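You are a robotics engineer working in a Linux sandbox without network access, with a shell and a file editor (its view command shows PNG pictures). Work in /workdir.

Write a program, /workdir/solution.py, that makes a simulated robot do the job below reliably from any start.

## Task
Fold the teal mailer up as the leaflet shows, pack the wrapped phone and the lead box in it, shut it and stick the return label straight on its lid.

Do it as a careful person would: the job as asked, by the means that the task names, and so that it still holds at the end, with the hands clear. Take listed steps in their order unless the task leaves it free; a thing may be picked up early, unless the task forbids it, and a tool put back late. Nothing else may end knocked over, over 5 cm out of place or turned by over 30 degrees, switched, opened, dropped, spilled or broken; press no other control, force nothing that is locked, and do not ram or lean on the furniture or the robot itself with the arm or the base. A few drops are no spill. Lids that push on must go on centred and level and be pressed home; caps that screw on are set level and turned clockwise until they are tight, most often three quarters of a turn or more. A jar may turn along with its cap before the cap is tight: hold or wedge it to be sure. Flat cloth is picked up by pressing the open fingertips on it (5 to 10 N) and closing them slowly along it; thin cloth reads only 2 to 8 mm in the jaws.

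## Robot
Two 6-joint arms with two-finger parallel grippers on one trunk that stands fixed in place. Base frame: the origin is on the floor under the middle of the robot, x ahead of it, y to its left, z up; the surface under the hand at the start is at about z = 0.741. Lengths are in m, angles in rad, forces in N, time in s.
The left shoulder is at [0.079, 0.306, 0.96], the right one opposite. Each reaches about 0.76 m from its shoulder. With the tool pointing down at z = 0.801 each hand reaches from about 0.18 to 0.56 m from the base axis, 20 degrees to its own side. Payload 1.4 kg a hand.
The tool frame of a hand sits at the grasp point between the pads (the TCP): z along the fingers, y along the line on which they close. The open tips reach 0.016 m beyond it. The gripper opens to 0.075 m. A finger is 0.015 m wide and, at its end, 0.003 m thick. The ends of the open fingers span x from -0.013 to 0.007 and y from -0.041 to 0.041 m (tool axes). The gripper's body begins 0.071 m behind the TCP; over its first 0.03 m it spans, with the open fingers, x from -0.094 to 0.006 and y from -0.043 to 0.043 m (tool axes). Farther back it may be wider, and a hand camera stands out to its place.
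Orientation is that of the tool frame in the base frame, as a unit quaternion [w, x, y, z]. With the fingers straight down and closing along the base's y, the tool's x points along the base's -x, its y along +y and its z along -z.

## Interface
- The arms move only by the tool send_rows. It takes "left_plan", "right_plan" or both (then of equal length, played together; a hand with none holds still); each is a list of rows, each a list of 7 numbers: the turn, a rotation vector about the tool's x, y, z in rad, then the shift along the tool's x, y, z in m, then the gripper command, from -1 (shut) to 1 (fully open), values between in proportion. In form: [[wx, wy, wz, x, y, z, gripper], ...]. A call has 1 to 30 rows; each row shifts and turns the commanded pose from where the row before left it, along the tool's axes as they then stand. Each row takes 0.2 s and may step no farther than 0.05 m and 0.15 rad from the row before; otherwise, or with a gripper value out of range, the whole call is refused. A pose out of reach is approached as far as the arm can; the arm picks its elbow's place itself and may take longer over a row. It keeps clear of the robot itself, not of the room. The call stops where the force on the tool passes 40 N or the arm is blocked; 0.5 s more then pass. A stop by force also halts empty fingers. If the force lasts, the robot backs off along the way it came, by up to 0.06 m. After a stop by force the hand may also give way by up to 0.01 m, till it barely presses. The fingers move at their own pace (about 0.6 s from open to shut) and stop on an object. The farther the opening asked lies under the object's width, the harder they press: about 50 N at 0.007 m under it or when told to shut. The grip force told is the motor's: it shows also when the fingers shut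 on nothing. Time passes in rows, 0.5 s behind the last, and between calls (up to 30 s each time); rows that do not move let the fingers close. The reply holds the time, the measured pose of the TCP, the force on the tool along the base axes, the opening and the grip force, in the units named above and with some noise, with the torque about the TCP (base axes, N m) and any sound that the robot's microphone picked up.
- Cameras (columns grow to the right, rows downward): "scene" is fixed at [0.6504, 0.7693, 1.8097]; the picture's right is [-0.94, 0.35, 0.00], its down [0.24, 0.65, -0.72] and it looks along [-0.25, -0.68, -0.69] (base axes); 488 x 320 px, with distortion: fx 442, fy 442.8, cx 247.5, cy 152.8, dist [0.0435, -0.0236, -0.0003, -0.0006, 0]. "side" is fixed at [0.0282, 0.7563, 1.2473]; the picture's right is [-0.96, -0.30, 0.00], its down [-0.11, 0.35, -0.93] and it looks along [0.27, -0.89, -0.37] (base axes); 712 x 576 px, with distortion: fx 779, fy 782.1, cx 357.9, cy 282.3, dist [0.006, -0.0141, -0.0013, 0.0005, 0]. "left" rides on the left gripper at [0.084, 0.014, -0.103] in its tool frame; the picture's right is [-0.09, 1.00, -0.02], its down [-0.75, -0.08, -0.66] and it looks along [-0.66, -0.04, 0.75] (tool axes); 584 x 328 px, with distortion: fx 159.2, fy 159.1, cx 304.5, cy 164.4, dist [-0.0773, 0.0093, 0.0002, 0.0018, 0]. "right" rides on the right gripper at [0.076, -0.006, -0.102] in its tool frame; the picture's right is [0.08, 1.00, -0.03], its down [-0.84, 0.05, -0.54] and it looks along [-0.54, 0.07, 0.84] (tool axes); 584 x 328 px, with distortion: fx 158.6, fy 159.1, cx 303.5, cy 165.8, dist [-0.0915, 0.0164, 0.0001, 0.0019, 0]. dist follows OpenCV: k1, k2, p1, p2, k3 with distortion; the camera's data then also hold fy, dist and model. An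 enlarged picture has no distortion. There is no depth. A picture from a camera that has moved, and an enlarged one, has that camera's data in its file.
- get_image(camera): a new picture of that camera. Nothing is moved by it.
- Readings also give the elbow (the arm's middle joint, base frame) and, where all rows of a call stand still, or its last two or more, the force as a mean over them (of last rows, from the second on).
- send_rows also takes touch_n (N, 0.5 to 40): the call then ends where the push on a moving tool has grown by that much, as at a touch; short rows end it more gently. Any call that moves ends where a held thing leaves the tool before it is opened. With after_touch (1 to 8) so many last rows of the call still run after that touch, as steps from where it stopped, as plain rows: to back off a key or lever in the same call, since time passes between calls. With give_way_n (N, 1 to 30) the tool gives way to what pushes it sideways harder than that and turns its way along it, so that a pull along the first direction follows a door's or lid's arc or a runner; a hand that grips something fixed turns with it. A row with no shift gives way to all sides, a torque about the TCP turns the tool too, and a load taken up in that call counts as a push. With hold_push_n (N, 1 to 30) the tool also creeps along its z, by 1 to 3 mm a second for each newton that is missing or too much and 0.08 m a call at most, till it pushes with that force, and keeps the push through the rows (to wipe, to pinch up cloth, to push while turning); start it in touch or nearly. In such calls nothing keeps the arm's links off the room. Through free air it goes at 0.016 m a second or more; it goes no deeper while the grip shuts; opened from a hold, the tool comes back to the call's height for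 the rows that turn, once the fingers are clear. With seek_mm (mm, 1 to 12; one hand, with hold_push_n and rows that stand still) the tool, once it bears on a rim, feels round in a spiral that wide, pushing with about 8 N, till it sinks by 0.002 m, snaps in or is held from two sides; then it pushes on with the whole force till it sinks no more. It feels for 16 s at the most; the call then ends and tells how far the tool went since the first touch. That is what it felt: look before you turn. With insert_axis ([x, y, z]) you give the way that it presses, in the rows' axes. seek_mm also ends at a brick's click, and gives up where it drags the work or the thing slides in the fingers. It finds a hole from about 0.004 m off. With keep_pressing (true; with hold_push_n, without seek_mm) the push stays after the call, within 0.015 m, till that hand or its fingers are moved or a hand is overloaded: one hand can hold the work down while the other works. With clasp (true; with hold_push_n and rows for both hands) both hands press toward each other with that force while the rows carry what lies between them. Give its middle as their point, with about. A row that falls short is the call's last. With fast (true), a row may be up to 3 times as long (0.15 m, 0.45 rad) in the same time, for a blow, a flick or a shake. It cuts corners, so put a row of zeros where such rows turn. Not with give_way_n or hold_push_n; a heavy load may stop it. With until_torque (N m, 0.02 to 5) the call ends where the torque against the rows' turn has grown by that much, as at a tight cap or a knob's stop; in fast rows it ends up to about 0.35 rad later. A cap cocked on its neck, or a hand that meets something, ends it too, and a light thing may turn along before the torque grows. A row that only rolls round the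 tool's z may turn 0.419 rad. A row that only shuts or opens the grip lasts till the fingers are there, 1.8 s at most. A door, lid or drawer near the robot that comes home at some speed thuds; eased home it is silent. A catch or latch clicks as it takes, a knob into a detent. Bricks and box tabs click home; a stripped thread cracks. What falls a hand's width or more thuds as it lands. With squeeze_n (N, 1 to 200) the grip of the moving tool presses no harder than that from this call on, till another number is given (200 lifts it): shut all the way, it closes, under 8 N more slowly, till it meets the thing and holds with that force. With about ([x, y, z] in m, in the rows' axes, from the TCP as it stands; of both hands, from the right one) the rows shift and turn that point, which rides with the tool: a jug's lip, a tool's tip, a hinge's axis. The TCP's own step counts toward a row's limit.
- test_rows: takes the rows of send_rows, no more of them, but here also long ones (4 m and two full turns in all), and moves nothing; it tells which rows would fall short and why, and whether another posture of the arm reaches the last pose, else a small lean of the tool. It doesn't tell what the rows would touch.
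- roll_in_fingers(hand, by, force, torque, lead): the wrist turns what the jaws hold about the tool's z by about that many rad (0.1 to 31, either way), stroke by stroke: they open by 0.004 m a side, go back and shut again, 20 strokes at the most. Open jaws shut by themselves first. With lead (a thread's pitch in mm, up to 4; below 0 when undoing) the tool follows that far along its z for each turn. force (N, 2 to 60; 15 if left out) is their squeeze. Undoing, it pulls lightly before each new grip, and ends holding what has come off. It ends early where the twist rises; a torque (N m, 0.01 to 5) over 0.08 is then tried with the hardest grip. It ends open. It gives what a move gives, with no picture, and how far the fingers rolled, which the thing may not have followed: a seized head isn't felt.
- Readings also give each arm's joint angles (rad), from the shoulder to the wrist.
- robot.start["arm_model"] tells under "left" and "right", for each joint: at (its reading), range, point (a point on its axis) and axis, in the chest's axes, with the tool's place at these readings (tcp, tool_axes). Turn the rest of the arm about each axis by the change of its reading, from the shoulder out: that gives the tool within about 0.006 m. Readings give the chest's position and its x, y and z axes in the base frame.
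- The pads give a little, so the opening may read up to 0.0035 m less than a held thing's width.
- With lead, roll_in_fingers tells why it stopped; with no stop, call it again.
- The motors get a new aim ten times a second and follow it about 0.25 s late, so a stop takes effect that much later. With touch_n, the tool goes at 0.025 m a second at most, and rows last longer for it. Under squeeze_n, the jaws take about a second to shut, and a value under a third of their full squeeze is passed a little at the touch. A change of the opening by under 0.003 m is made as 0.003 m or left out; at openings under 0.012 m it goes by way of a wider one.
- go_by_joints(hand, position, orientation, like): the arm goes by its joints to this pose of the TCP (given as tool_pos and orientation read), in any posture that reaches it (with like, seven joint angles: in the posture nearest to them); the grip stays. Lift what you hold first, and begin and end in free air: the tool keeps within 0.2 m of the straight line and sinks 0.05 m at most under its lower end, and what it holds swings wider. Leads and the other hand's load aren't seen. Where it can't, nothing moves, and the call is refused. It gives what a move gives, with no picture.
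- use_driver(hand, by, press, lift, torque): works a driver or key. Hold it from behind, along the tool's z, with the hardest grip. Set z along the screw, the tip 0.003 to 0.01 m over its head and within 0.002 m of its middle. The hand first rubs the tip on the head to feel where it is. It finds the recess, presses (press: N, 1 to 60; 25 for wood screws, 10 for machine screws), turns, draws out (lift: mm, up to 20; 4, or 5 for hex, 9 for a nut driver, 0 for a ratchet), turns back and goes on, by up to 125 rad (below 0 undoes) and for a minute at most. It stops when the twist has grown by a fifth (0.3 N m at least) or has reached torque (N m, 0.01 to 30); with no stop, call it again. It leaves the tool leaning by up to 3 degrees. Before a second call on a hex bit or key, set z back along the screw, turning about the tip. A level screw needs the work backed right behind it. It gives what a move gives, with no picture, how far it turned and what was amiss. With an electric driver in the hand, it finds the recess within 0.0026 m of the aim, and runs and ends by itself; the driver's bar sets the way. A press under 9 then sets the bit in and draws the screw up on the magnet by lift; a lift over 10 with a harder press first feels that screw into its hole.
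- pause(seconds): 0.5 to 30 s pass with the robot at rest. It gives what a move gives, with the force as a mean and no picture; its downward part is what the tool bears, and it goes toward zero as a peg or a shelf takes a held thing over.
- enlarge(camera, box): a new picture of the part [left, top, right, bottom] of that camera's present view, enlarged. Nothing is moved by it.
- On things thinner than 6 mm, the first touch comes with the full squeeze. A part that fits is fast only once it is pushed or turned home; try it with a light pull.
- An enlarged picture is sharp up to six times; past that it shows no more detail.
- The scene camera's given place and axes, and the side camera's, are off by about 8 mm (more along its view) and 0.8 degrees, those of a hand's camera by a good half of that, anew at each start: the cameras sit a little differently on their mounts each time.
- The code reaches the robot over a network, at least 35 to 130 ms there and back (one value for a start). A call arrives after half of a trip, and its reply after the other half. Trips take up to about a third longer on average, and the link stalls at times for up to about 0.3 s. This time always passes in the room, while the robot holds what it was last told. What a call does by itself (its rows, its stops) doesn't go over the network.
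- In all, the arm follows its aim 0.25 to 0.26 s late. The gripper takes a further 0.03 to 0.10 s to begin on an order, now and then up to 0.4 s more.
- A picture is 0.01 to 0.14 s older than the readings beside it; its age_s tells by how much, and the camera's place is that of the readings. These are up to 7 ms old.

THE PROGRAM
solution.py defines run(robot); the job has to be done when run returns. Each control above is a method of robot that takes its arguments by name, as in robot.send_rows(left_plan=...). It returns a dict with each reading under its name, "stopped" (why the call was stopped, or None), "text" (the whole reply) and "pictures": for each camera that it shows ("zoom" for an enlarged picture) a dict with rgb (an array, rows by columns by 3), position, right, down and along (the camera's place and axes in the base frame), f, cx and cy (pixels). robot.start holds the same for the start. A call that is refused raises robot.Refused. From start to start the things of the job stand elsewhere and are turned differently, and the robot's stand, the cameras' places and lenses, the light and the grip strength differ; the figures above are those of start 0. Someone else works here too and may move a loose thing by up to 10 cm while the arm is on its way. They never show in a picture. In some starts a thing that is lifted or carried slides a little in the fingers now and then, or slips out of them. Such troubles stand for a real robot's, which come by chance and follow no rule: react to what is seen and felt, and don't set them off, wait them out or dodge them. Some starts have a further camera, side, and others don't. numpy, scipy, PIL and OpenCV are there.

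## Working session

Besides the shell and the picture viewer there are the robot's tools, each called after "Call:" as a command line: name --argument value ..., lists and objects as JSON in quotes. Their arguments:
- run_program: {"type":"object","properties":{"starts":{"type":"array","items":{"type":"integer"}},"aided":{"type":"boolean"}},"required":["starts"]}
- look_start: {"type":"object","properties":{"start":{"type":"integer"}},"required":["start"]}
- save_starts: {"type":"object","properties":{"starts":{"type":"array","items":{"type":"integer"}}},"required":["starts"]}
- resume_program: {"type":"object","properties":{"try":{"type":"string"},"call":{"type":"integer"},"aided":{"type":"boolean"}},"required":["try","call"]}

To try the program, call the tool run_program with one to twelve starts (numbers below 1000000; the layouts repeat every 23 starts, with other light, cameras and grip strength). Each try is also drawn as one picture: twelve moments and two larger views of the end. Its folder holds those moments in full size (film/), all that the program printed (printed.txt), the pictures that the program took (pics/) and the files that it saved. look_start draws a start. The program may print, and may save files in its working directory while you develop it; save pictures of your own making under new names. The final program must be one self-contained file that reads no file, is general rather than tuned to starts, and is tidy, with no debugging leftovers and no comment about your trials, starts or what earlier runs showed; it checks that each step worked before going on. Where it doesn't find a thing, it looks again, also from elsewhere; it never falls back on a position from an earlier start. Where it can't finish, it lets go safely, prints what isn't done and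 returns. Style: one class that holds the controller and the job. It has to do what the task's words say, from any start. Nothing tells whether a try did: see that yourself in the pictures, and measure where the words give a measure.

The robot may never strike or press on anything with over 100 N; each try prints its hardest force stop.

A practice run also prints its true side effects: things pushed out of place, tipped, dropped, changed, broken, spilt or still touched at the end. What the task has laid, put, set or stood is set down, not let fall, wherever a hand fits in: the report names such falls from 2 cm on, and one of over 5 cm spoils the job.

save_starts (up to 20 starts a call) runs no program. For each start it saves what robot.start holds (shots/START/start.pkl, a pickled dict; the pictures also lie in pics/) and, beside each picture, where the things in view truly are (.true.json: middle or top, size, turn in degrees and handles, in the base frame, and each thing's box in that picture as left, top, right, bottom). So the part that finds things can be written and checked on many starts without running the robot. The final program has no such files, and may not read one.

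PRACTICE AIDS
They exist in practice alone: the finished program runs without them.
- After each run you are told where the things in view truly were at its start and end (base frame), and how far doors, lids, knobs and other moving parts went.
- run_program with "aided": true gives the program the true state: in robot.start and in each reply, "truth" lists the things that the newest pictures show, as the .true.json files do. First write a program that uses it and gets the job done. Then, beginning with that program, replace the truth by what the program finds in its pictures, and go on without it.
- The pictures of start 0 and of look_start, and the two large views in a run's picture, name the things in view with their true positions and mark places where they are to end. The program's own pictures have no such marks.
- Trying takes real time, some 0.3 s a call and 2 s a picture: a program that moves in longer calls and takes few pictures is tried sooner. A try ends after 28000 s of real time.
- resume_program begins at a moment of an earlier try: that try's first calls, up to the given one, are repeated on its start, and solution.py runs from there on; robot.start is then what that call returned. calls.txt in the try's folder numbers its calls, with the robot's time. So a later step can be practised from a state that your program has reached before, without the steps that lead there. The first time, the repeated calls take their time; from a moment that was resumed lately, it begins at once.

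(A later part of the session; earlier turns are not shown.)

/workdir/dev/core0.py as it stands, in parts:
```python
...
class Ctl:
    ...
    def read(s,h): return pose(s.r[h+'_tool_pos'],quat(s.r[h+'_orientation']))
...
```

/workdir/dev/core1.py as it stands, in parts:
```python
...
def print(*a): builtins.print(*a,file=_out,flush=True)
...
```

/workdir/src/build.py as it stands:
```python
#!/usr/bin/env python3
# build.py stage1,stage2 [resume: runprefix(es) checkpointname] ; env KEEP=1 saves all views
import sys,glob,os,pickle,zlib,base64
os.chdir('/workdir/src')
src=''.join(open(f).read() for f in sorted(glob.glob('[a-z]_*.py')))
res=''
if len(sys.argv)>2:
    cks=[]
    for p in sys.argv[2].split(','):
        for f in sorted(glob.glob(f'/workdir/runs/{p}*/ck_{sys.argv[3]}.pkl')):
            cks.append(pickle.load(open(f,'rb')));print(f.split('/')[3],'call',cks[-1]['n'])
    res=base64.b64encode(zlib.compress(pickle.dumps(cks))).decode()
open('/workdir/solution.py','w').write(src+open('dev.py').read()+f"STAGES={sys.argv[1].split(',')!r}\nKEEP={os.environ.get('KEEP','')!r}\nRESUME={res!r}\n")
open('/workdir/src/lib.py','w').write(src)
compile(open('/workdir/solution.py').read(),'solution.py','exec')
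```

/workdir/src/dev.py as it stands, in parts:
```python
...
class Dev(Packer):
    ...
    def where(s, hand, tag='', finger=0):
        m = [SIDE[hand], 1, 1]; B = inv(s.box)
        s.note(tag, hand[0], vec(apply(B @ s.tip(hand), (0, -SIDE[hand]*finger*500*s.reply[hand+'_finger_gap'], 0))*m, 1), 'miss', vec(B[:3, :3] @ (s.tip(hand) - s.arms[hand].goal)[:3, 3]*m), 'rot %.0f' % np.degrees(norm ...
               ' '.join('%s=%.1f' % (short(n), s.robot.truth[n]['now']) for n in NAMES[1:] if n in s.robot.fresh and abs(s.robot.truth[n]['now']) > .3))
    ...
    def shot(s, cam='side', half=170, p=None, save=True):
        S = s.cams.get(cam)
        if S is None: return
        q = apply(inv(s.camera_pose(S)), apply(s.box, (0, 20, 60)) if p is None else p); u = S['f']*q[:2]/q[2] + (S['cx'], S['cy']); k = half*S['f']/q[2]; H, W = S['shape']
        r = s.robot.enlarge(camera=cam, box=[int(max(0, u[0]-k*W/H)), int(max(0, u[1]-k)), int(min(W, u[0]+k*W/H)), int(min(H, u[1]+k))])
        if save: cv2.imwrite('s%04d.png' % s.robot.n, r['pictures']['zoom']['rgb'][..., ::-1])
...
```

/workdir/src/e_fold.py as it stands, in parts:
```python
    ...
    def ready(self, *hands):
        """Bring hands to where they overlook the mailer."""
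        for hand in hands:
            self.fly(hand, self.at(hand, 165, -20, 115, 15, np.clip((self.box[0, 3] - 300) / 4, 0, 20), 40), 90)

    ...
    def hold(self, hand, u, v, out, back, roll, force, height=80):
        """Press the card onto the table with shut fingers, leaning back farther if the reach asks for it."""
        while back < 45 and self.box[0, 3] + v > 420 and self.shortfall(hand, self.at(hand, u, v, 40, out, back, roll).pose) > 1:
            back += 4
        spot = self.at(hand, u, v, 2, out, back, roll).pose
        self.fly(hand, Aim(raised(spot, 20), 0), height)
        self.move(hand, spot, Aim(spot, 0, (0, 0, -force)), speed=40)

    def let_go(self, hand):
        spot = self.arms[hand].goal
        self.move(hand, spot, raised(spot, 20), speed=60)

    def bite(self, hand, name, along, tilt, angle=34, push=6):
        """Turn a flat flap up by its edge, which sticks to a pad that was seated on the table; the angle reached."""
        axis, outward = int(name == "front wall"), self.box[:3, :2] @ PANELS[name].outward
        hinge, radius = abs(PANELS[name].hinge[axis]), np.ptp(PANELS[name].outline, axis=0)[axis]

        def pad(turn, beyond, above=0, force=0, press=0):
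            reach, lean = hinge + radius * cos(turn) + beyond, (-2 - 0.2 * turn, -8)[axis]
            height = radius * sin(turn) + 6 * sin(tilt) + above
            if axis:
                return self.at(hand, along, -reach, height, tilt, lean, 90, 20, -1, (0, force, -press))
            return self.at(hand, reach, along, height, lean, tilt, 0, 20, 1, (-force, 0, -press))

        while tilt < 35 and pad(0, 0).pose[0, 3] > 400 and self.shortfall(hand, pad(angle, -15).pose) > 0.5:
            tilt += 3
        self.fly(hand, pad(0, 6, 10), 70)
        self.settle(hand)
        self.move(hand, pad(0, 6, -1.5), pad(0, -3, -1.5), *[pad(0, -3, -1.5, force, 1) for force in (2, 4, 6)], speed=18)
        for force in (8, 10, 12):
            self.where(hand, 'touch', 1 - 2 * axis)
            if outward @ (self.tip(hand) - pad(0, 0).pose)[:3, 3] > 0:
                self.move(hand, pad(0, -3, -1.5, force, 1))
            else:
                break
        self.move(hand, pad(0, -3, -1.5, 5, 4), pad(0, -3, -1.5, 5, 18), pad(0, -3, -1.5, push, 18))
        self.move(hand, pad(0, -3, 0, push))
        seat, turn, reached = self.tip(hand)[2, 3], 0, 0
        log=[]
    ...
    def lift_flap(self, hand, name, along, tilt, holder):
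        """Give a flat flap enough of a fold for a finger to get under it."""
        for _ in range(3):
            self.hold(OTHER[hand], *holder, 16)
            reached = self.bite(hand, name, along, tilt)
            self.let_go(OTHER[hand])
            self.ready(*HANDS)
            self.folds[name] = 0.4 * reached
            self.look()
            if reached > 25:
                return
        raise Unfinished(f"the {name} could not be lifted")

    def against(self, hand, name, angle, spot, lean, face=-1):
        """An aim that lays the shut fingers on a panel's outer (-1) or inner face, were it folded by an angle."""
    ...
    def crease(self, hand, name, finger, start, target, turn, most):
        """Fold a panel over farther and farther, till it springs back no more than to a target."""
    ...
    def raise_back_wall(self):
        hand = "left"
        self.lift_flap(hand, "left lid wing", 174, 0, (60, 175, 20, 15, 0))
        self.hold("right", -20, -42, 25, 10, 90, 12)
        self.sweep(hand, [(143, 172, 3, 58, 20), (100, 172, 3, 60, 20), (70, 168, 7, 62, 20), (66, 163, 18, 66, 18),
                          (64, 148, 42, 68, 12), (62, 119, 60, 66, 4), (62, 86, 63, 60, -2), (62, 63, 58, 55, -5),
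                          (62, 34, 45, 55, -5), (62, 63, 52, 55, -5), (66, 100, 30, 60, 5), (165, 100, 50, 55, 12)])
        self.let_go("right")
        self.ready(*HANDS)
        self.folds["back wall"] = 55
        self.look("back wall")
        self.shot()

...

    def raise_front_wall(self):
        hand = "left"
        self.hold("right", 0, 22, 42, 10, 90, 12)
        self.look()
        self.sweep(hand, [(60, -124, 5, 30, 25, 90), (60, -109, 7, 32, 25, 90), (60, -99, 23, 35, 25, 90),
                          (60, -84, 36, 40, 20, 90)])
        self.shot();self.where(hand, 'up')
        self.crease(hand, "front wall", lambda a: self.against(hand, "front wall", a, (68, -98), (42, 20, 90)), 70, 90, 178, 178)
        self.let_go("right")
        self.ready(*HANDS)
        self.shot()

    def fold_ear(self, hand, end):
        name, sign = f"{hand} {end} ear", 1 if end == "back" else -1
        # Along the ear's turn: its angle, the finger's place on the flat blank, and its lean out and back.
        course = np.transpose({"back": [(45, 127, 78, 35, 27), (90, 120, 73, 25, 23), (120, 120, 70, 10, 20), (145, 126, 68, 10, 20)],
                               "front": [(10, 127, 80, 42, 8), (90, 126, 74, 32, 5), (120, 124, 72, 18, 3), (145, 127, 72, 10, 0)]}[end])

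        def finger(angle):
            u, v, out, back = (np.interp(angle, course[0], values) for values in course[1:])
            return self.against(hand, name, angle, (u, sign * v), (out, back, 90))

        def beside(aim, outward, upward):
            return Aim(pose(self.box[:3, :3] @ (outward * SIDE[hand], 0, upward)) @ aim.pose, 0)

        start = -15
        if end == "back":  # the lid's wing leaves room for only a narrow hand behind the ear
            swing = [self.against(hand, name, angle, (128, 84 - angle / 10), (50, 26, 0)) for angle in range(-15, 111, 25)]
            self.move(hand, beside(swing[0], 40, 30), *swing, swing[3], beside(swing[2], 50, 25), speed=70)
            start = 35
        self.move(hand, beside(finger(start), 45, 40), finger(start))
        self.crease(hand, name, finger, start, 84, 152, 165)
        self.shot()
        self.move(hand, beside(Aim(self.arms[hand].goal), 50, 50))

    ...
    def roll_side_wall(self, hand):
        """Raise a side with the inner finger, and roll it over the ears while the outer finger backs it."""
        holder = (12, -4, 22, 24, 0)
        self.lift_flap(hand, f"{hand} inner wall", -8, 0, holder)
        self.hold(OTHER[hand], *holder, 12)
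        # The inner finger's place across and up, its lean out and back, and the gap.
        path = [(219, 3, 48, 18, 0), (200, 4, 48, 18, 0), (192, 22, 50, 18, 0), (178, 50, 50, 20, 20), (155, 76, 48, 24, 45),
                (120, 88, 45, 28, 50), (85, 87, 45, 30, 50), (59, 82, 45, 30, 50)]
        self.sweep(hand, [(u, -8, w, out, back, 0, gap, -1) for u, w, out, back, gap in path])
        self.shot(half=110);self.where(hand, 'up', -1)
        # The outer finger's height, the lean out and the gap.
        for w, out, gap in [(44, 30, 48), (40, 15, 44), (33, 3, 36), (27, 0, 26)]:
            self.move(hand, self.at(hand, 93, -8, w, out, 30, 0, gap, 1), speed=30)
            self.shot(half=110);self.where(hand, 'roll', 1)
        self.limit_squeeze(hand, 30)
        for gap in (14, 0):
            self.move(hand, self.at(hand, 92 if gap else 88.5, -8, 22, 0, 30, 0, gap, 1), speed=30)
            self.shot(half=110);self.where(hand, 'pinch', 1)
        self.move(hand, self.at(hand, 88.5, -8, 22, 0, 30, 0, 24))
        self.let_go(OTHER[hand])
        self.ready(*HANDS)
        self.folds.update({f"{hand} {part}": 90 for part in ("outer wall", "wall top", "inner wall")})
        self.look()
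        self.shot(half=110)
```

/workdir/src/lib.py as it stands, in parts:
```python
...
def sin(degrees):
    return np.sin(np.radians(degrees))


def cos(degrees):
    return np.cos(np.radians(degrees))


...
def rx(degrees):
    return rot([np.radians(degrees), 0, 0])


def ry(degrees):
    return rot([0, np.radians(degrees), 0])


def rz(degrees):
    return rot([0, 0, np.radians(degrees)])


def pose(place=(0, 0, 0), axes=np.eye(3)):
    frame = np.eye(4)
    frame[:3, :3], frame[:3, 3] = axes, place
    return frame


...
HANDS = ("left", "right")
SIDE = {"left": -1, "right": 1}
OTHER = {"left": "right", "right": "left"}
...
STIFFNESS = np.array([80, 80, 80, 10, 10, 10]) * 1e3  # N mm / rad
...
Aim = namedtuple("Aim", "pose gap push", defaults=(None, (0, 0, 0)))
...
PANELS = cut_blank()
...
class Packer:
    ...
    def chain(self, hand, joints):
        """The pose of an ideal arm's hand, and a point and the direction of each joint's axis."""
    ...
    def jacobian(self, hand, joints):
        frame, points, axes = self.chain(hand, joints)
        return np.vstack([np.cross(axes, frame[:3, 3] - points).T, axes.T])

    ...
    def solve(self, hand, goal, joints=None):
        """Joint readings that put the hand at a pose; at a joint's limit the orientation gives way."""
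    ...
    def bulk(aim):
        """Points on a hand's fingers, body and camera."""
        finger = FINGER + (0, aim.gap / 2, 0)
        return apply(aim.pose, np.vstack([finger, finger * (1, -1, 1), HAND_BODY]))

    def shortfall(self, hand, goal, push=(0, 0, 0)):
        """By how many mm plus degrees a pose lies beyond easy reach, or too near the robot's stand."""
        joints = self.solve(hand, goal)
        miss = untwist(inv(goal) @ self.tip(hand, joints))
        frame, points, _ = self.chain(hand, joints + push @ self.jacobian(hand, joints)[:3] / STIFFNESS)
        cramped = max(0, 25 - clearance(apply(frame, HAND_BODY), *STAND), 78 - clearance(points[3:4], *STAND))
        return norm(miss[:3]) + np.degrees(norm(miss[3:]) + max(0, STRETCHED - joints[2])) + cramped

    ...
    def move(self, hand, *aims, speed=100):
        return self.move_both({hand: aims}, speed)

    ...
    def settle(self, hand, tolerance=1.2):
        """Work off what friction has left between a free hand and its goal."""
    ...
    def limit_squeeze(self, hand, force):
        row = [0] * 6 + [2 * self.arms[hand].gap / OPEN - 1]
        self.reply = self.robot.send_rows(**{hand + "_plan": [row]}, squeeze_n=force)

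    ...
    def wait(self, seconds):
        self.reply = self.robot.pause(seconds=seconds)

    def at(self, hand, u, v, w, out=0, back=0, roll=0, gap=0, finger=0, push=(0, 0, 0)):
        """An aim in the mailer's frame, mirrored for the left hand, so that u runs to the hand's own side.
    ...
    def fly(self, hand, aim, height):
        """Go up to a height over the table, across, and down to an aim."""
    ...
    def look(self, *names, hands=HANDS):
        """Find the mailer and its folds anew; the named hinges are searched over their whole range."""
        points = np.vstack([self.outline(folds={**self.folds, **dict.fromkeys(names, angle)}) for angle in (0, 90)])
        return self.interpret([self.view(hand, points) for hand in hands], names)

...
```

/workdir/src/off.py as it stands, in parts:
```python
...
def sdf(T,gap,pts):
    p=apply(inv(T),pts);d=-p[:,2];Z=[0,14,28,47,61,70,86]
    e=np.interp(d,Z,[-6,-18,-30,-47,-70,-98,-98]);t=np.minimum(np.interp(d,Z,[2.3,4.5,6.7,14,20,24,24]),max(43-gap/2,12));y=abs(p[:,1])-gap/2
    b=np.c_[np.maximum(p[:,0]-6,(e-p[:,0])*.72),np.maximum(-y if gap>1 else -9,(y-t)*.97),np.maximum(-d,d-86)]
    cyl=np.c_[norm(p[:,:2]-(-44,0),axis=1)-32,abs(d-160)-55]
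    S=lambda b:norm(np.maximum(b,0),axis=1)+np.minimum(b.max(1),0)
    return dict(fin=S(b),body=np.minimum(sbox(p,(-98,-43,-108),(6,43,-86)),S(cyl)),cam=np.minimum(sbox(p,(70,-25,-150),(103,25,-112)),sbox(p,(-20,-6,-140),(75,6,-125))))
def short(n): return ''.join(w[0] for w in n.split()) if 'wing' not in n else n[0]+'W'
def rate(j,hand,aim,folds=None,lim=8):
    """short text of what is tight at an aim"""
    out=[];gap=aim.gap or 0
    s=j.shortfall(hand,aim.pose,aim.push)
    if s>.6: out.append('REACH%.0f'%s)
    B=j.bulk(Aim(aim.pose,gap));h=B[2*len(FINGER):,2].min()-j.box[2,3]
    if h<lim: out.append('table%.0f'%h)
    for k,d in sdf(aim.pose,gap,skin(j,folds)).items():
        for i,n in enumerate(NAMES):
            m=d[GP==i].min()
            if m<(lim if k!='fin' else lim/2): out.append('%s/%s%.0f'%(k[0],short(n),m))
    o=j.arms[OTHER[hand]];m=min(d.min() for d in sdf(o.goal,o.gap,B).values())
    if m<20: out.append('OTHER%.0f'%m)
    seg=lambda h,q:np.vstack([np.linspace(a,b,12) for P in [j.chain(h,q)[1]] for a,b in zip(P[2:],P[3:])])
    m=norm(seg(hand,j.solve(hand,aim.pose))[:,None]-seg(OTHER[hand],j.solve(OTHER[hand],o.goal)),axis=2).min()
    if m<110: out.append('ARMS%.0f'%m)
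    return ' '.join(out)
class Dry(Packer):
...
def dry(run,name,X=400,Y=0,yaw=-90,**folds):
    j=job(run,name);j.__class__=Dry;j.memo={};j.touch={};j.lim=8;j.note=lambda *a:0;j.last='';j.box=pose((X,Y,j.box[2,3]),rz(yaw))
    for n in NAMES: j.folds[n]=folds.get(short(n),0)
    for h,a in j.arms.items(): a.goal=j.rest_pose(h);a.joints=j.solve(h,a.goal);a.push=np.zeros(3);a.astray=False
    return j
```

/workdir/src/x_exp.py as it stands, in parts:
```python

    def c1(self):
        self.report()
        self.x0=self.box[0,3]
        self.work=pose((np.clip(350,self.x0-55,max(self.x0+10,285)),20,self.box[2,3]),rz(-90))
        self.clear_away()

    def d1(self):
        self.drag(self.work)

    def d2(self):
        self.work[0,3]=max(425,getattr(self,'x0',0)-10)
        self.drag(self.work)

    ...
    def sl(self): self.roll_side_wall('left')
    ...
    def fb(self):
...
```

```bash
cd /workdir; dev/L 90
```

```text
# 045_start14
  !! call 158 t244 ['right_plan']  right hand out of reach, approached as far as the arm can: row 8 (row 8: the arm would meet the other arm; short by 0.014 m and 0.052 rad)
[158 t244 c1] touch r (28.1,-116.6,5.0) miss (-2,-6,5) rot 1 F (1,-5,4) gap 19.8 bw=44.1 lbe=1.3
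  !! call 159 t245 ['right_plan']  right hand out of reach, approached as far as the arm can: row 1 (row 1: the arm would meet the other arm; short by 0.015 m and 0.052 rad)
[159 t245 c1] touch r (28.4,-116.2,5.0) miss (-2,-6,5) rot 1 F (2,-4,4) gap 20.0 bw=44.1 lbe=1.3
  !! call 160 t245 ['right_plan']  right hand out of reach, approached as far as the arm can: row 1 (row 1: the arm would meet the other arm; short by 0.014 m and 0.052 rad)
[160 t245 c1] touch r (28.4,-116.2,5.0) miss (-2,-6,5) rot 1 F (2,-4,4) gap 20.0 bw=44.1 lbe=1.3
  !! call 161 t246 ['right_plan']  right hand out of reach, approached as far as the arm can: row 1 (row 1: the arm would meet the other arm; short by 0.016 m and 0.052 rad)
[165 t252 c1] 10 8:4 33 -0.0
[172 t264 c1] look 606 0.82 [422.  19.] -91.3 err [-1.  1.] 0.7 tilt 0 bw=44 lW=20(20)
  !! call 178 t277 ['right_plan']  right hand out of reach, approached as far as the arm can: row 8 (row 8: the arm would meet the other arm; short by 0.013 m and 0.052 rad)
[178 t277 c1] touch r (27.5,-119.2,5.6) miss (-2,-9,6) rot 1 F (3,-5,3) gap 20.0 bw=44.0 lbe=1.3
  !! call 179 t278 ['right_plan']  right hand out of reach, approached as far as the arm can: row 1 (row 1: the arm would meet the other arm; short by 0.015 m and 0.052 rad)
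[179 t278 c1] touch r (27.5,-119.2,5.6) miss (-2,-9,6) rot 1 F (1,-4,3) gap 20.0 bw=44.0 lbe=1.3
  !! call 180 t279 ['right_plan']  right hand out of reach, approached as far as the arm can: row 1 (row 1: the arm would meet the other arm; short by 0.015 m and 0.052 rad)
[180 t279 c1] touch r (27.5,-119.2,5.6) miss (-2,-9,6) rot 1 F (1,-4,3) gap 20.0 bw=44.0 lbe=1.3
  !! call 181 t280 ['right_plan']  right hand out of reach, approached as far as the arm can: row 1 (row 1: the arm would meet the other arm; short by 0.016 m and 0.052 rad)
[185 t285 c1] 10 8:3 36 -0.0
[192 t297 c1] look 586 0.79 [423.  19.] -91.3 err [-0.  0.] 0.7 tilt 0 bw=44 lW=20(20)
  !! call 198 t311 ['right_plan']  right hand out of reach, approached as far as the arm can: row 8 (row 8: the arm would meet the other arm; short by 0.014 m and 0.052 rad)
[198 t311 c1] touch r (29.0,-120.4,5.1) miss (-1,-10,5) rot 2 F (2,-6,4) gap 19.8 bw=44.0 lbe=1.3
  !! call 199 t311 ['right_plan']  right hand out of reach, approached as far as the arm can: row 1 (row 1: the arm would meet the other arm; short by 0.014 m and 0.052 rad)
[199 t311 c1] touch r (29.3,-120.2,5.2) miss (-1,-10,5) rot 2 F (2,-5,3) gap 19.8 bw=44.0 lbe=1.3
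  !! call 200 t312 ['right_plan']  right hand out of reach, approached as far as the arm can: row 1 (row 1: the arm would meet the other arm; short by 0.015 m and 0.052 rad)
[200 t312 c1] touch r (29.3,-120.2,5.2) miss (-1,-10,5) rot 2 F (1,-5,3) gap 19.8 bw=44.0 lbe=1.3
  !! call 201 t313 ['right_plan']  right hand out of reach, approached as far as the arm can: row 1 (row 1: the arm would meet the other arm; short by 0.015 m and 0.052 rad)
[205 t318 c1] 10 8:7 34 -0.0
[212 t330 c2] look 623 0.84 [422.  18.] -91.5 err [-1. -0.] 0.5 tilt 0 bw=44 lW=20(20)
[212 t330 c2] FAILED Unfinished('the front wall could not be lifted') [('fb', 1136), ('lift_flap', 991)]
```

View /workdir/view/a.png

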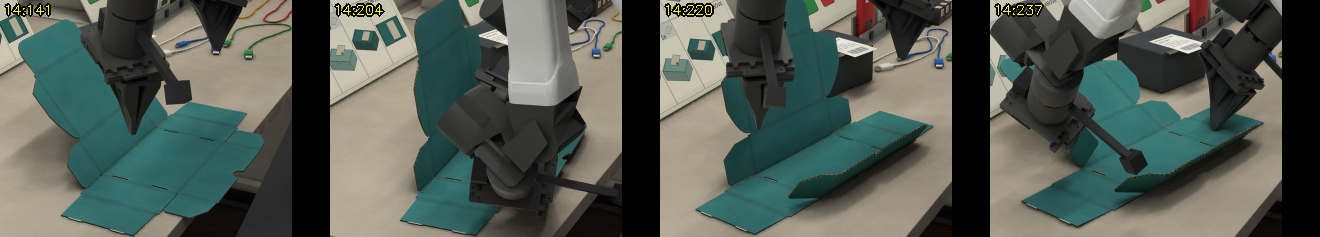

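```bash
cd /workdir/src; python3 - <<'E'
o=open('off.py').read()
old=o[o.index("    o=j.arms[OTHER[hand]];m="):o.index("    return ' '.join(out)")]
o=o.replace(old,'''    o=j.arms[OTHER[hand]];m,k=apart(j,hand,Aim(aim.pose,gap,aim.push),Aim(o.goal,o.gap,o.push))
    if m<25: out.append('OTHER%.0f'%m)
    if k<100: out.append('ARMS%.0f'%k)
''')
o=o.replace("def rate(",'''def cmd(j,h,a,s=1):
    q=j.solve(h,a.pose);return j.chain(h,q+s*np.array(a.push)@j.jacobian(h,q)[:3]/STIFFNESS)
def apart(j,h,a,b,modes=((0,0),(1,1))):
    R=[]
    for s,t in modes:
        A,B=cmd(j,h,a,s),cmd(j,OTHER[h],b,t)
        seg=lambda P:np.vstack([np.linspace(a,b,12) for a,b in zip(P[2:],P[3:])])
        R.append((min(d.min() for d in sdf(B[0],b.gap,j.bulk(Aim(A[0],a.gap))).values()),norm(seg(A[1])[:,None]-seg(B[1]),axis=2).min()))
    return np.min(R,axis=0)
def rate(''')
open('off.py','w').write(o)
E
../dev/T <<'E'
j=dry('041_start14','d1',423,20,bw=44)
H=j.at('left',-25,42,2,42,-5,90,0,0,(0,0,-16))
for f in (0,2,4,6): print(f,[apart(j,'right',j.at('right',30,-110,0,10,-8,90,20,-1,(0,f,-1)),H,[m]) for m in ((0,0),(1,0),(1,1))])
for X,Y in ((425,20),(425,120),(515,0)):
  j=dry('041_start14','d1',X,Y,bw=44)
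  for u,tilt,hu,hv,ho,hb in ((30,10,-25,42,42,0),(45,10,-10,42,42,0),(45,5,-10,42,42,0),(45,10,-10,42,30,0),(50,10,0,40,40,5)):
    H=j.at('left',hu,hv,2,ho,hb,90,0,0,(0,0,-16))
    print(X,Y,u,tilt,hu,hv,ho,hb,[apart(j,'right',j.at('right',u,v,w,tilt,4,90,40,-1,(0,f,-p)),H,((0,0),(1,0),(1,1))).round() for v,w,f,p in ((-110,0,10,1),(-110,0,6,18),(-100,32,6,0))],round(j.shortfall('left',H.pose)))
E
```

```text
0 [array([ 51.1, 117.1]), array([ 51.5, 116.6]), array([ 31.6, 107.2])]
2 [array([ 51.1, 117.1]), array([ 42.6, 113.6]), array([ 22.8, 102.6])]
4 [array([ 51.1, 117.1]), array([ 33.3, 111.2]), array([14.9, 98.6])]
6 [array([ 51.1, 117.1]), array([ 23.4, 107.8]), array([ 7.9, 95.1])]
425 20 30 10 -25 42 42 0 [array([-10.,  98.]), array([  7., 121.]), array([-0., 99.])] 0
425 20 45 10 -10 42 42 0 [array([ -0., 123.]), array([  7., 138.]), array([  8., 124.])] 0
425 20 45 5 -10 42 42 0 [array([  1., 107.]), array([  4., 127.]), array([  9., 109.])] 0
425 20 45 10 -10 42 30 0 [array([-10.,  95.]), array([  9., 122.]), array([-1., 96.])] 0
425 20 50 10 0 40 40 5 [array([-10., 123.]), array([ -3., 132.]), array([ -3., 124.])] 0
425 120 30 10 -25 42 42 0 [array([-10.,  89.]), array([  9., 118.]), array([-9., 86.])] 0
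425 120 45 10 -10 42 42 0 [array([ -3., 115.]), array([ 15., 136.]), array([  6., 112.])] 0
425 120 45 5 -10 42 42 0 [array([ -9., 100.]), array([ 11., 121.]), array([ 7., 96.])] 0
425 120 45 10 -10 42 30 0 [array([-10.,  90.]), array([ 12., 116.]), array([-7., 85.])] 0
425 120 50 10 0 40 40 5 [array([ -9., 117.]), array([  1., 131.]), array([ -5., 116.])] 0
515 0 30 10 -25 42 42 0 [array([ -5., 103.]), array([ 11., 120.]), array([  6., 102.])] 0
515 0 45 10 -10 42 42 0 [array([ -5., 129.]), array([ 11., 138.]), array([  5., 128.])] 0
515 0 45 5 -10 42 42 0 [array([ -4., 114.]), array([  8., 126.]), array([  6., 112.])] 0
515 0 45 10 -10 42 30 0 [array([ -8., 102.]), array([ 10., 118.]), array([ 2., 98.])] 11
515 0 50 10 0 40 40 5 [array([-10., 128.]), array([ -4., 133.]), array([ -4., 129.])] 0
```

```bash
cd /workdir/src; python3 - <<'E'
e=open('e_fold.py').read()
old=e[e.index("    def bite("):e.index("        self.fly(hand, pad(0, 6, 10), 70)")]
e=e.replace(old,'''    def bite(self, hand, name, along, tilt, angle=34, push=6):
        """Turn a flat flap up by its edge, which sticks to a pad that was seated on the table; the angle reached."""
        outward = self.box[:3, :2] @ PANELS[name].outward
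        hinge, radius = abs(PANELS[name].hinge[0]), np.ptp(PANELS[name].outline, axis=0)[0]

        def pad(turn, beyond, above=0, force=0, press=0):
            reach, height = hinge + radius * cos(turn) + beyond, radius * sin(turn) + 6 * sin(tilt) + above
            return self.at(hand, reach, along, height, 8 - 0.4 * turn, tilt, 0, 20, 1, (-force, 0, -press))

        while tilt < 35 and self.shortfall(hand, pad(angle, -15).pose) > 0.5:
            tilt += 3
''').replace("1 - 2 * axis","1")
old=e[e.index("    def raise_front_wall("):e.index("    def fold_ear(")]
e=e.replace(old,'''    def turned(self, aim, point, axes):
        """An aim turned about a point of the mailer's frame."""
        return aim._replace(pose=self.box @ pose(point, axes) @ pose(np.negative(point)) @ inv(self.box) @ aim.pose)

    def raise_front_wall(self):
        """Tip the mailer by the lid's right wing, so that the left fingers get under the front wall."""
        hand, tilt = "left", self.folds["back wall"] - 90
        beside, around, shut = [self.turned(self.at("right", u, 56, w, 45, 0, 90, gap), (0, 56, 0), rx(tilt))
                                for u, w, gap in ((160, 150, 60), (114, 126, 60), (114, 126, 0))]
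        upright = self.turned(shut, (0, 56, 0), rx(6 - tilt))
        self.move("right", beside, around)
        self.limit_squeeze("right", 15)
        self.move("right", shut, upright, speed=60)
        self.where('right', 'wing')
        self.move("right", self.turned(upright, (138, 0, 0), ry(11)), speed=40)
        self.fly(hand, self.at(hand, 66, -135, 12, 30, 30, 90), 70)
        self.shot();self.where('right', 'tipped')
        self.move(hand, self.at(hand, 62, -125, 5, 30, 32, 90), self.at(hand, 60, -102, 5, 30, 34, 90), speed=40)
        self.shot();self.where(hand, 'under')
        self.move("right", upright, shut, around, beside, speed=50)
        self.hold("right", 0, 22, 42, 10, 90, 12, 100)
        self.folds["front wall"] = 20
        self.look()
        self.shot()
        self.move(hand, self.at(hand, 62, -97, 20, 35, 30, 90), self.at(hand, 64, -84, 34, 40, 22, 90), speed=40)
        self.shot();self.where(hand, 'up')
        self.crease(hand, "front wall", lambda a: self.against(hand, "front wall", a, (68, -98), (42, 20, 90)), 70, 90, 178, 178)
        self.let_go("right")
        self.ready(*HANDS)
        self.shot()

''').replace('''around, beside, speed=50)
''','''around, beside, self.at("right", 160, -20, 130, 42, 10, 90), speed=70)
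''')
old=e[e.index("        holder = (12, -4, 22, 24, 0)"):e.index("        self.shot(half=110);self.where(hand, 'up', -1)")]
e=e.replace(old,'''        other = OTHER[hand]
        self.fly(other, self.at(other, 92, -5, 16, 0, 32, 0, 50), 85)
        self.settle(other)
        self.limit_squeeze(other, 15)
        held = self.at(other, 88.5, -5, 10, 0, 32, 0)
        self.move(other, self.at(other, 88.5, -5, 16, 0, 32, 0), speed=60)
        self.wait(0.5)
        self.move(other, held, speed=30)
        self.where(other, 'clamp')
        self.move(other, self.turned(held, (SIDE[other] * 91, 0, 0), ry(SIDE[other] * 17)), speed=40)
        self.fly(hand, self.at(hand, 222, -8, 20, 25, 15, 0), 110)
        self.shot();self.where(other, 'tipped')
        self.move(hand, self.at(hand, 205, -8, 6, 27, 15, 0), self.at(hand, 178, -8, 5, 36, 18, 0), speed=50)
        self.move(other, held, held._replace(push=(0, 0, -6)), speed=40)
        self.shot();self.where(hand, 'under')
        # The inner finger's place across and up, its lean out and back, and the gap.
        path = [(178, 25, 44, 18, 0), (172, 50, 48, 20, 20), (155, 76, 48, 24, 45),
                (120, 88, 45, 28, 50), (85, 87, 45, 30, 50), (59, 82, 45, 30, 50)]
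        self.move(hand, *[self.at(hand, u, -8, w, out, back, 0, gap, -1) for u, w, out, back, gap in path], speed=40)
''')
e=e.replace('''        self.let_go(OTHER[hand])
        self.ready(*HANDS)
        self.folds.update(''','''        self.move(other, held, held._replace(gap=30))
        self.ready(*HANDS)
        self.folds.update(''')
open('e_fold.py','w').write(e)
E
./build.py c1 >/dev/null; ../dev/T <<'E' | grep -v "^  [lr] [^f]* f/[a-z]*-\?[0-3] \(\[.*\]\)\?$"
for X,Y in ((425,85),(445,-30)):
    print(X,Y);j=dry('041_start14','d1',X,Y,bw=84,lW=15);j.ready(*HANDS);j.raise_front_wall()
    print('side');j=dry('041_start14','d1',X,Y,bw=86,fw=88,lfe=82,lbe=82,rfe=82,rbe=82,lW=15);j.ready(*HANDS);j.sl()
E
```

```text
425 85
  r [114  69 125] f/rW-6 
  r [114  69 125] f/rW-6 
  l [ 68 -17  17] 163 f/fw2 OTHER21 [73. 99.]
  l [ 68 -14   7] 178 f/b3 f/fw2 [72. 96.]
  l [ 68 -19  20] 158 f/fw2 OTHER23 [73. 99.]
side
  r [88 -5 16] f/rfe-7 
  r [88 -5 10] f/rfe-8 f/rbe4 
  r [92 -5 10] f/rfe-4 f/rbe3 
  r [88 -5 10] f/rfe-8 f/rbe4 
  l [88 -8 22] f/lfe-4 
  r [88 -5 10] f/rfe-8 f/rbe4 
445 -30
  r [114  69 125] f/rW-6 
  r [114  69 125] f/rW-6 
  l [ 68 -17  17] 163 f/fw2 OTHER20 [73. 99.]
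  l [ 68 -14   7] 178 f/b3 f/fw2 [72. 96.]
  l [ 68 -19  20] 158 f/fw2 OTHER23 [73. 99.]
side
  r [88 -5 16] f/rfe-7 
  r [88 -5 10] f/rfe-8 f/rbe4 
  r [92 -5 10] f/rfe-4 f/rbe3 
  r [88 -5 10] f/rfe-8 f/rbe4 
  l [88 -8 22] f/lfe-4 
  r [88 -5 10] f/rfe-8 f/rbe4 
```

```bash
cd /workdir/src; sed -i '/def fb/,$d' x_exp.py; sed -i '/def probe/,$d' x_exp.py; rm -f ../view/a.png; ./build.py raise_front_wall,el,er,sl 043_start14 crease_back_wall
```

```text
043_start14 call 172
```

Call:
resume_program --try "043_start14" --call 172 --aided true

```text
start 14: the program ran to its end; ended at 292 s after 7 calls; force stops 1, the hardest at 51 N; side effects: mailer right dust is still touched; picture: runs/046_start14/film.png
truly, at the start (base frame, m): teal mailer middle [0.36, -0.04, 0.737], turned -100.0 degrees; wrapped phone middle [0.601, 0.161, 0.744], turned -140.0 degrees; teal mailer inside top [0.364, -0.041, 0.738], turned -100.0 degrees; lead box middle [0.392, 0.243, 0.745], turned -154.0 degrees; return label middle [0.521, -0.296, 0.811], turned -110.0 degrees; teal mailer left front ear middle [0.297, 0.085, 0.737], turned to -0.0 degrees (shut 90.0, open 0.0); teal mailer right outer wall middle [0.339, -0.159, 0.737], turned to -0.0 degrees (shut 90.0, open 0.0); teal mailer right front ear middle [0.258, -0.137, 0.737], turned to -0.0 degrees (shut 90.0, open 0.0); teal mailer left wall top middle [0.386, 0.109, 0.737], turned to 0.0 degrees (shut 90.0, open 0.0); teal mailer right wall top middle [0.334, -0.189, 0.737], turned to 0.0 degrees (shut 90.0, open 0.0); teal mailer left outer wall middle [0.381, 0.078, 0.737], turned to -0.0 degrees (shut 90.0, open 0.0); teal mailer left inner wall middle [0.391, 0.139, 0.737], turned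 to 0.0 degrees (shut 90.0, open 0.0); teal mailer front wall middle [0.277, -0.026, 0.737], turned to 0.0 degrees (shut 90.0, open 0.0); teal mailer right inner wall middle [0.329, -0.22, 0.737], turned to 0.0 degrees (shut 90.0, open 0.0); teal mailer right back ear middle [0.423, -0.166, 0.737], turned to 0.0 degrees (shut 90.0, open 0.0); teal mailer back wall middle [0.444, -0.055, 0.737], turned to -0.0 degrees (shut 90.0, open 0.0)
truly, at the end (base frame, m): teal mailer middle [0.413, 0.013, 0.764], turned -93.0 degrees; wrapped phone middle [0.397, 0.386, 0.744], turned -90.0 degrees; teal mailer inside top [0.417, 0.013, 0.765], turned -93.0 degrees; lead box middle [0.302, 0.378, 0.745], turned -90.0 degrees; return label middle [0.521, -0.296, 0.811], turned -110.0 degrees; teal mailer right lid wing middle [0.455, -0.113, 0.856], turned to -1.8 degrees (shut 90.0, open 0.0); teal mailer left front ear middle [0.336, 0.129, 0.786], turned to 0.0 degrees (shut 90.0, open 0.0); teal mailer right back ear middle [0.462, -0.106, 0.769], turned to -1.1 degrees (shut 90.0, open 0.0); teal mailer front wall middle [0.328, 0.018, 0.764], turned to 1.0 degrees (shut 90.0, open 0.0); teal mailer lid middle [0.46, -0.011, 0.875], turned to 2.8 degrees (shut 90.0, open 0.0); teal mailer tuck flap middle [0.453, -0.026, 0.954], turned to -1.2 degrees (shut 90.0, open 0.0); teal mailer right outer wall middle [0.406, -0.104, 0.742], turned to 1.9 degrees (shut 90.0, open 0.0); teal mailer right wall top middle [0.404, -0.135, 0.737], turned to 4.6 degrees (shut 90.0, open 0.0); teal mailer right inner wall middle [0.403, -0.166, 0.737], turned to 4.2 degrees (shut 90.0, open 0.0); teal mailer left outer wall middle [0.419, 0.131, 0.787], turned to -0.0 degrees (shut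 90.0, open 0.0); teal mailer back wall middle [0.467, 0.005, 0.793], turned to 92.2 degrees (shut 90.0, open 0.0)
truly, parts that move: teal mailer left front ear turns from 90 (shut) to 0 (open) degrees: -0 at the start, -0 to -0 on the way, 0 at the end; teal mailer right outer wall turns from 90 (shut) to 0 (open) degrees: -0 at the start, -0 to 1.9 on the way, 1.9 at the end; teal mailer right front ear turns from 90 (shut) to 0 (open) degrees: -0 at the start, -0 to -0 on the way, -0 at the end; teal mailer left wall top turns from 90 (shut) to 0 (open) degrees: 0 at the start, 0 to 0.2 on the way, 0.2 at the end; teal mailer right wall top turns from 90 (shut) to 0 (open) degrees: 0 at the start, 0 to 4.6 on the way, 4.6 at the end; teal mailer left outer wall turns from 90 (shut) to 0 (open) degrees: -0 at the start, -0 to -0 on the way, -0 at the end; teal mailer left inner wall turns from 90 (shut) to 0 (open) degrees: 0 at the start, 0 to 0 on the way, -0 at the end; teal mailer front wall turns from 90 (shut) to 0 (open) degrees: 0 at the start, 0 to 1 on the way, 1 at the end
```

```bash
cd /workdir; dev/L 90 5 290
```

```text
# 046_start14
[175 t286 c1] wing r (112.9,38.5,119.3) miss (-1,-4,-6) rot 1 F (0,3,-1) gap 1.8 l=3.0 tf=-1.2 lbe=-1.1 lW=14.9 rbe=-1.1 rW=-1.6 row=0.5
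[178 t291 c1] tipped r (139.3,41.3,123.9) miss (1,-2,-4) rot 1 F (0,1,1) gap 1.8 fw=1.0 bw=92.0 l=2.9 tf=-1.2 rbe=-1.1 rW=-1.7 row=1.9 rwt=4.6 riw=4.2
  !! call 179 t292 ['left_plan'] STOP stopped in row 5 (left hand): the force on the tool passed its limit at 51 N (the readings are from after the stop); the commanded pose is now the measured one
[179 t292 c1] FAILED RuntimeError('force stop') [('raise_front_wall', 1064), ('move', 383), ('move_both', 1212), ('move_both', 393), ('send', 453), ('g', 1186)]
```

View /workdir/view/a.png

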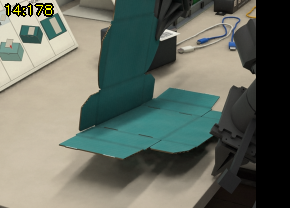

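```bash
cd /workdir/src; sed -i 's/66, -135, 12, 30, 30, 90/66, -145, 22, 30, 30, 90/; s/62, -125, 5, 30, 32, 90/62, -135, 14, 30, 32, 90/; s/60, -102, 5, 30, 34, 90/60, -106, 14, 30, 34, 90/; s/62, -97, 20, 35, 30, 90/62, -97, 22, 35, 30, 90/; s/222, -8, 20, 25/222, -8, 25, 25/; s/205, -8, 6, 27/205, -8, 16, 27/; s/178, -8, 5, 36/172, -8, 15, 36/; s/(178, 25, 44, 18, 0)/(174, 30, 44, 18, 0)/; s/(143, 172, 3, 58, 20), (100, 172, 3, 60, 20)/(143, 172, 4.5, 58, 20), (120, 172, 4.5, 60, 20)/; s/(70, 168, 7, 62, 20)/(70, 168, 9, 62, 20)/' e_fold.py; rm -f ../view/a.png; ./build.py raise_front_wall,el,er,sl 043_start14 crease_back_wall
```

```text
043_start14 call 172
```

Call:
resume_program --try "043_start14" --call 172 --aided true

```text
start 14: the program ran to its end; ended at 373 s after 49 calls; force stops 1, the hardest at 43 N; side effects: mailer right side is still touched; mailer left roll is still touched; mailer left inner is still touched; picture: runs/047_start14/film.png
truly, at the start (base frame, m): teal mailer middle [0.36, -0.04, 0.737], turned -100.0 degrees; wrapped phone middle [0.601, 0.161, 0.744], turned -140.0 degrees; teal mailer inside top [0.364, -0.041, 0.738], turned -100.0 degrees; lead box middle [0.392, 0.243, 0.745], turned -154.0 degrees; return label middle [0.521, -0.296, 0.811], turned -110.0 degrees; teal mailer left front ear middle [0.297, 0.085, 0.737], turned to -0.0 degrees (shut 90.0, open 0.0); teal mailer right outer wall middle [0.339, -0.159, 0.737], turned to -0.0 degrees (shut 90.0, open 0.0); teal mailer right front ear middle [0.258, -0.137, 0.737], turned to -0.0 degrees (shut 90.0, open 0.0); teal mailer left wall top middle [0.386, 0.109, 0.737], turned to 0.0 degrees (shut 90.0, open 0.0); teal mailer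 right wall top middle [0.334, -0.189, 0.737], turned to 0.0 degrees (shut 90.0, open 0.0); teal mailer left outer wall middle [0.381, 0.078, 0.737], turned to -0.0 degrees (shut 90.0, open 0.0); teal mailer left inner wall middle [0.391, 0.139, 0.737], turned to 0.0 degrees (shut 90.0, open 0.0); teal mailer front wall middle [0.277, -0.026, 0.737], turned to 0.0 degrees (shut 90.0, open 0.0); teal mailer right inner wall middle [0.329, -0.22, 0.737], turned to 0.0 degrees (shut 90.0, open 0.0); teal mailer right back ear middle [0.423, -0.166, 0.737], turned to 0.0 degrees (shut 90.0, open 0.0); teal mailer back wall middle [0.444, -0.055, 0.737], turned to -0.0 degrees (shut 90.0, open 0.0)
truly, at the end (base frame, m): teal mailer middle [0.421, 0.021, 0.737], turned -94.0 degrees; wrapped phone middle [0.397, 0.386, 0.744], turned -90.0 degrees; teal mailer inside top [0.425, 0.02, 0.738], turned -94.0 degrees; lead box middle [0.302, 0.378, 0.745], turned -90.0 degrees; return label middle [0.521, -0.296, 0.811], turned -110.0 degrees; teal mailer left wall top middle [0.431, 0.172, 0.737], turned to -0.2 degrees (shut 90.0, open 0.0); teal mailer right wall top middle [0.411, -0.13, 0.737], turned to 1.1 degrees (shut 90.0, open 0.0); teal mailer right outer wall middle [0.413, -0.099, 0.737], turned to -0.0 degrees (shut 90.0, open 0.0); teal mailer left inner wall middle [0.433, 0.202, 0.737], turned to 0.7 degrees (shut 90.0, open 0.0); teal mailer left outer wall middle [0.429, 0.14, 0.737], turned to 0.0 degrees (shut 90.0, open 0.0); teal mailer right inner wall middle [0.409, -0.161, 0.738], turned to 1.2 degrees (shut 90.0, open 0.0); teal mailer right back ear middle [0.478, -0.096, 0.763], turned to -1.3 degrees (shut 90.0, open 0.0); teal mailer right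 front ear middle [0.33, -0.087, 0.738], turned to 1.3 degrees (shut 90.0, open 0.0); teal mailer left front ear middle [0.345, 0.139, 0.737], turned to 0.0 degrees (shut 90.0, open 0.0); teal mailer left back ear middle [0.468, 0.103, 0.77], turned to 96.9 degrees (shut 90.0, open 0.0); teal mailer right lid wing middle [0.505, -0.089, 0.846], turned to -1.2 degrees (shut 90.0, open 0.0)
truly, parts that move: teal mailer left front ear turns from 90 (shut) to 0 (open) degrees: -0 at the start, -0 to -0 on the way, 0 at the end; teal mailer right outer wall turns from 90 (shut) to 0 (open) degrees: -0 at the start, -0 to 2 on the way, -0 at the end; teal mailer right front ear turns from 90 (shut) to 0 (open) degrees: -0 at the start, -0 to 1.4 on the way, 1.3 at the end; teal mailer left wall top turns from 90 (shut) to 0 (open) degrees: 0 at the start, -0.2 to 0.2 on the way, -0.2 at the end; teal mailer right wall top turns from 90 (shut) to 0 (open) degrees: 0 at the start, 0 to 5.2 on the way, 1.1 at the end; teal mailer left outer wall turns from 90 (shut) to 0 (open) degrees: -0 at the start, -0 to 0.6 on the way, 0 at the end; teal mailer left inner wall turns from 90 (shut) to 0 (open) degrees: 0 at the start, 0 to 0.7 on the way, 0.7 at the end; teal mailer front wall turns from 90 (shut) to 0 (open) degrees: 0 at the start, 0 to 1 on the way, 0.9 at the end
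```

```bash
cd /workdir; dev/L 90 5 290
```

```text
# 047_start14
[175 t286 c1] wing r (111.3,40.7,124.4) miss (-3,-2,-1) rot 0 F (0,3,1) gap 1.8 l=3.4 tf=-1.1 lbe=-1.1 lW=14.9 rbe=-1.1 rW=-2.1 row=0.4
[178 t291 c1] tipped r (137.2,42.1,129.3) miss (-1,-1,2) rot 1 F (0,1,3) gap 1.8 fw=1.0 bw=92.3 l=3.3 tf=-1.1 rbe=-1.1 rW=-3.1 row=2.0 rwt=5.1 riw=4.0
[180 t293 c1] under l (60.3,-106.8,11.8) miss (0,-1,-2) rot 1 F (1,-2,3) gap 0.0 fw=1.0 l=3.3 tf=-1.1 rbe=-1.1 rW=-3.1 row=2.0 rwt=5.2 riw=4.0
[185 t302 c1] look 149 0.40 [427.  17.] -95.4 err [ 2. -0.] -1.4 tilt 0 bw=80(79) lW=17
[188 t305 c1] up l (64.5,-81.6,35.2) miss (1,2,1) rot 1 F (-2,-0,-3) gap 0.0 fw=0.9 bw=78.8 l=0.8 lbe=-1.1 low=0.4 rfe=1.2 rbe=-1.3
[191 t312 c1] over 178 l (67.6,-15.0,6.7) miss (-0,-1,-0) rot 1 F (-1,-3,4) gap 0.0 fw=0.9 bw=78.8 l=0.8 lbe=-1.1 lW=14.9 low=0.4 rbe=-1.3
[194 t316 c1] look 197 0.55 [427.  17.] -94.4 err [ 1. -0.] -0.4 tilt 0 bw=79(79) lW=15
[199 t325 c2] == checkpoint raise_front_wall call 199
[203 t330 c2] look 439 0.70 [426.  19.] -93.8 err [-0.  1.] 0.2 tilt 0 bw=79 lW=0(15)
[209 t353 c2] over 152 l (61.3,36.9,16.5) miss (4,0,1) rot 1 F (2,-2,1) gap 0.0 bw=82.0 l=0.8 lbe=150.5 lW=14.9 low=0.4 rfe=1.4 rbe=-1.3 rwt=1.1 riw=1.2
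[212 t356 c2] look 341 0.58 [426.  19.] -94.0 err [0. 1.] -0.0 tilt 0 bw=70 lbe=13(86) lW=14(15)
[215 t364 c2] over 165 l (56.3,47.0,16.1) miss (3,-1,0) rot 1 F (3,-3,2) gap 0.0 bw=72.6 l=0.7 lbe=165.4 lW=14.9 low=0.4 rfe=1.4 rbe=-1.3 rwt=1.1 riw=1.2
[218 t368 c3] look 312 0.54 [426.  19.] -93.9 err [-0.  0.] 0.1 tilt 0 bw=72 lbe=12(97) lW=14(15)
  !! call 221 t373 ['left_plan'] STOP stopped in row 10 (left hand): the force on the tool passed its limit at 43 N (the readings are from after the stop); the commanded pose is now the measured one
[221 t373 c3] FAILED RuntimeError('force stop') [('el', 1159), ('fold_ears', 1105), ('fold_ear', 1096), ('move', 383), ('move_both', 1212), ('move_both', 393), ('send', 453), ('g', 1186)]
```

View /workdir/view/a.png

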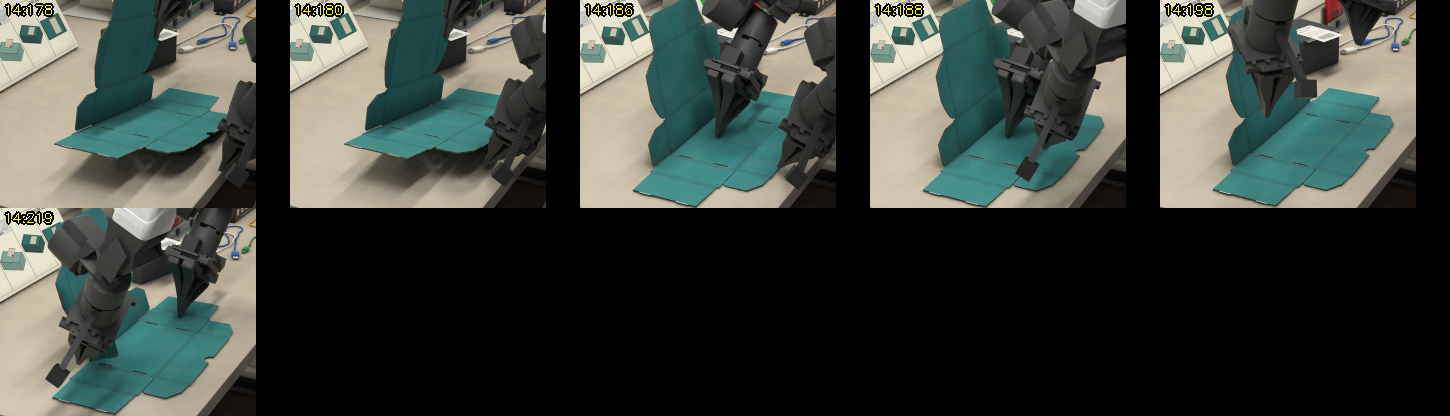

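```bash
cd /workdir; dev/T <<'E'
from scipy.spatial.transform import Rotation as Ro
for X,Y in ((425,20),(425,85),(440,-30),(440,85)):
    j=dry('041_start14','d1',X,Y,bw=84);print(X,Y)
    for th in (52,60):
        o=[]
        for psi in (0,20,35,50):
            R=rz(-psi)@rx(th)@rz(-90);e=Ro.from_matrix(R).as_euler('YXZ',degrees=True)*(-1,1,-1)
            a=j.at('left',60,-90,9,*e);o.append('%d %s %s'%(psi,e.round(),rate(j,'left',a,lim=8)))
        print('  ',th,' | '.join(o))
E
```

```text
425 20
   52 0 [-0. 52. 90.] REACH13 | 20 [ 24.  48. 121.] REACH22 | 35 [ 36.  40. 139.] REACH21 | 50 [ 44.  30. 153.] REACH20
   60 0 [-0. 60. 90.] REACH28 | 20 [ 31.  54. 126.] REACH46 | 35 [ 45.  45. 144.] REACH44 | 50 [ 53.  34. 157.] REACH34
425 85
   52 0 [-0. 52. 90.] REACH15 | 20 [ 24.  48. 121.] REACH22 | 35 [ 36.  40. 139.] REACH20 | 50 [ 44.  30. 153.] REACH18
   60 0 [-0. 60. 90.] REACH35 | 20 [ 31.  54. 126.] REACH41 | 35 [ 45.  45. 144.] REACH29 | 50 [ 53.  34. 157.] REACH29
440 -30
   52 0 [-0. 52. 90.]  | 20 [ 24.  48. 121.] REACH11 | 35 [ 36.  40. 139.] REACH13 | 50 [ 44.  30. 153.] REACH9
   60 0 [-0. 60. 90.] REACH18 | 20 [ 31.  54. 126.] REACH40 | 35 [ 45.  45. 144.] REACH45 | 50 [ 53.  34. 157.] REACH39
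440 85
   52 0 [-0. 52. 90.] REACH2 | 20 [ 24.  48. 121.] REACH19 | 35 [ 36.  40. 139.] REACH22 | 50 [ 44.  30. 153.] REACH14
   60 0 [-0. 60. 90.] REACH33 | 20 [ 31.  54. 126.] REACH41 | 35 [ 45.  45. 144.] REACH30 | 50 [ 53.  34. 157.] REACH26
```

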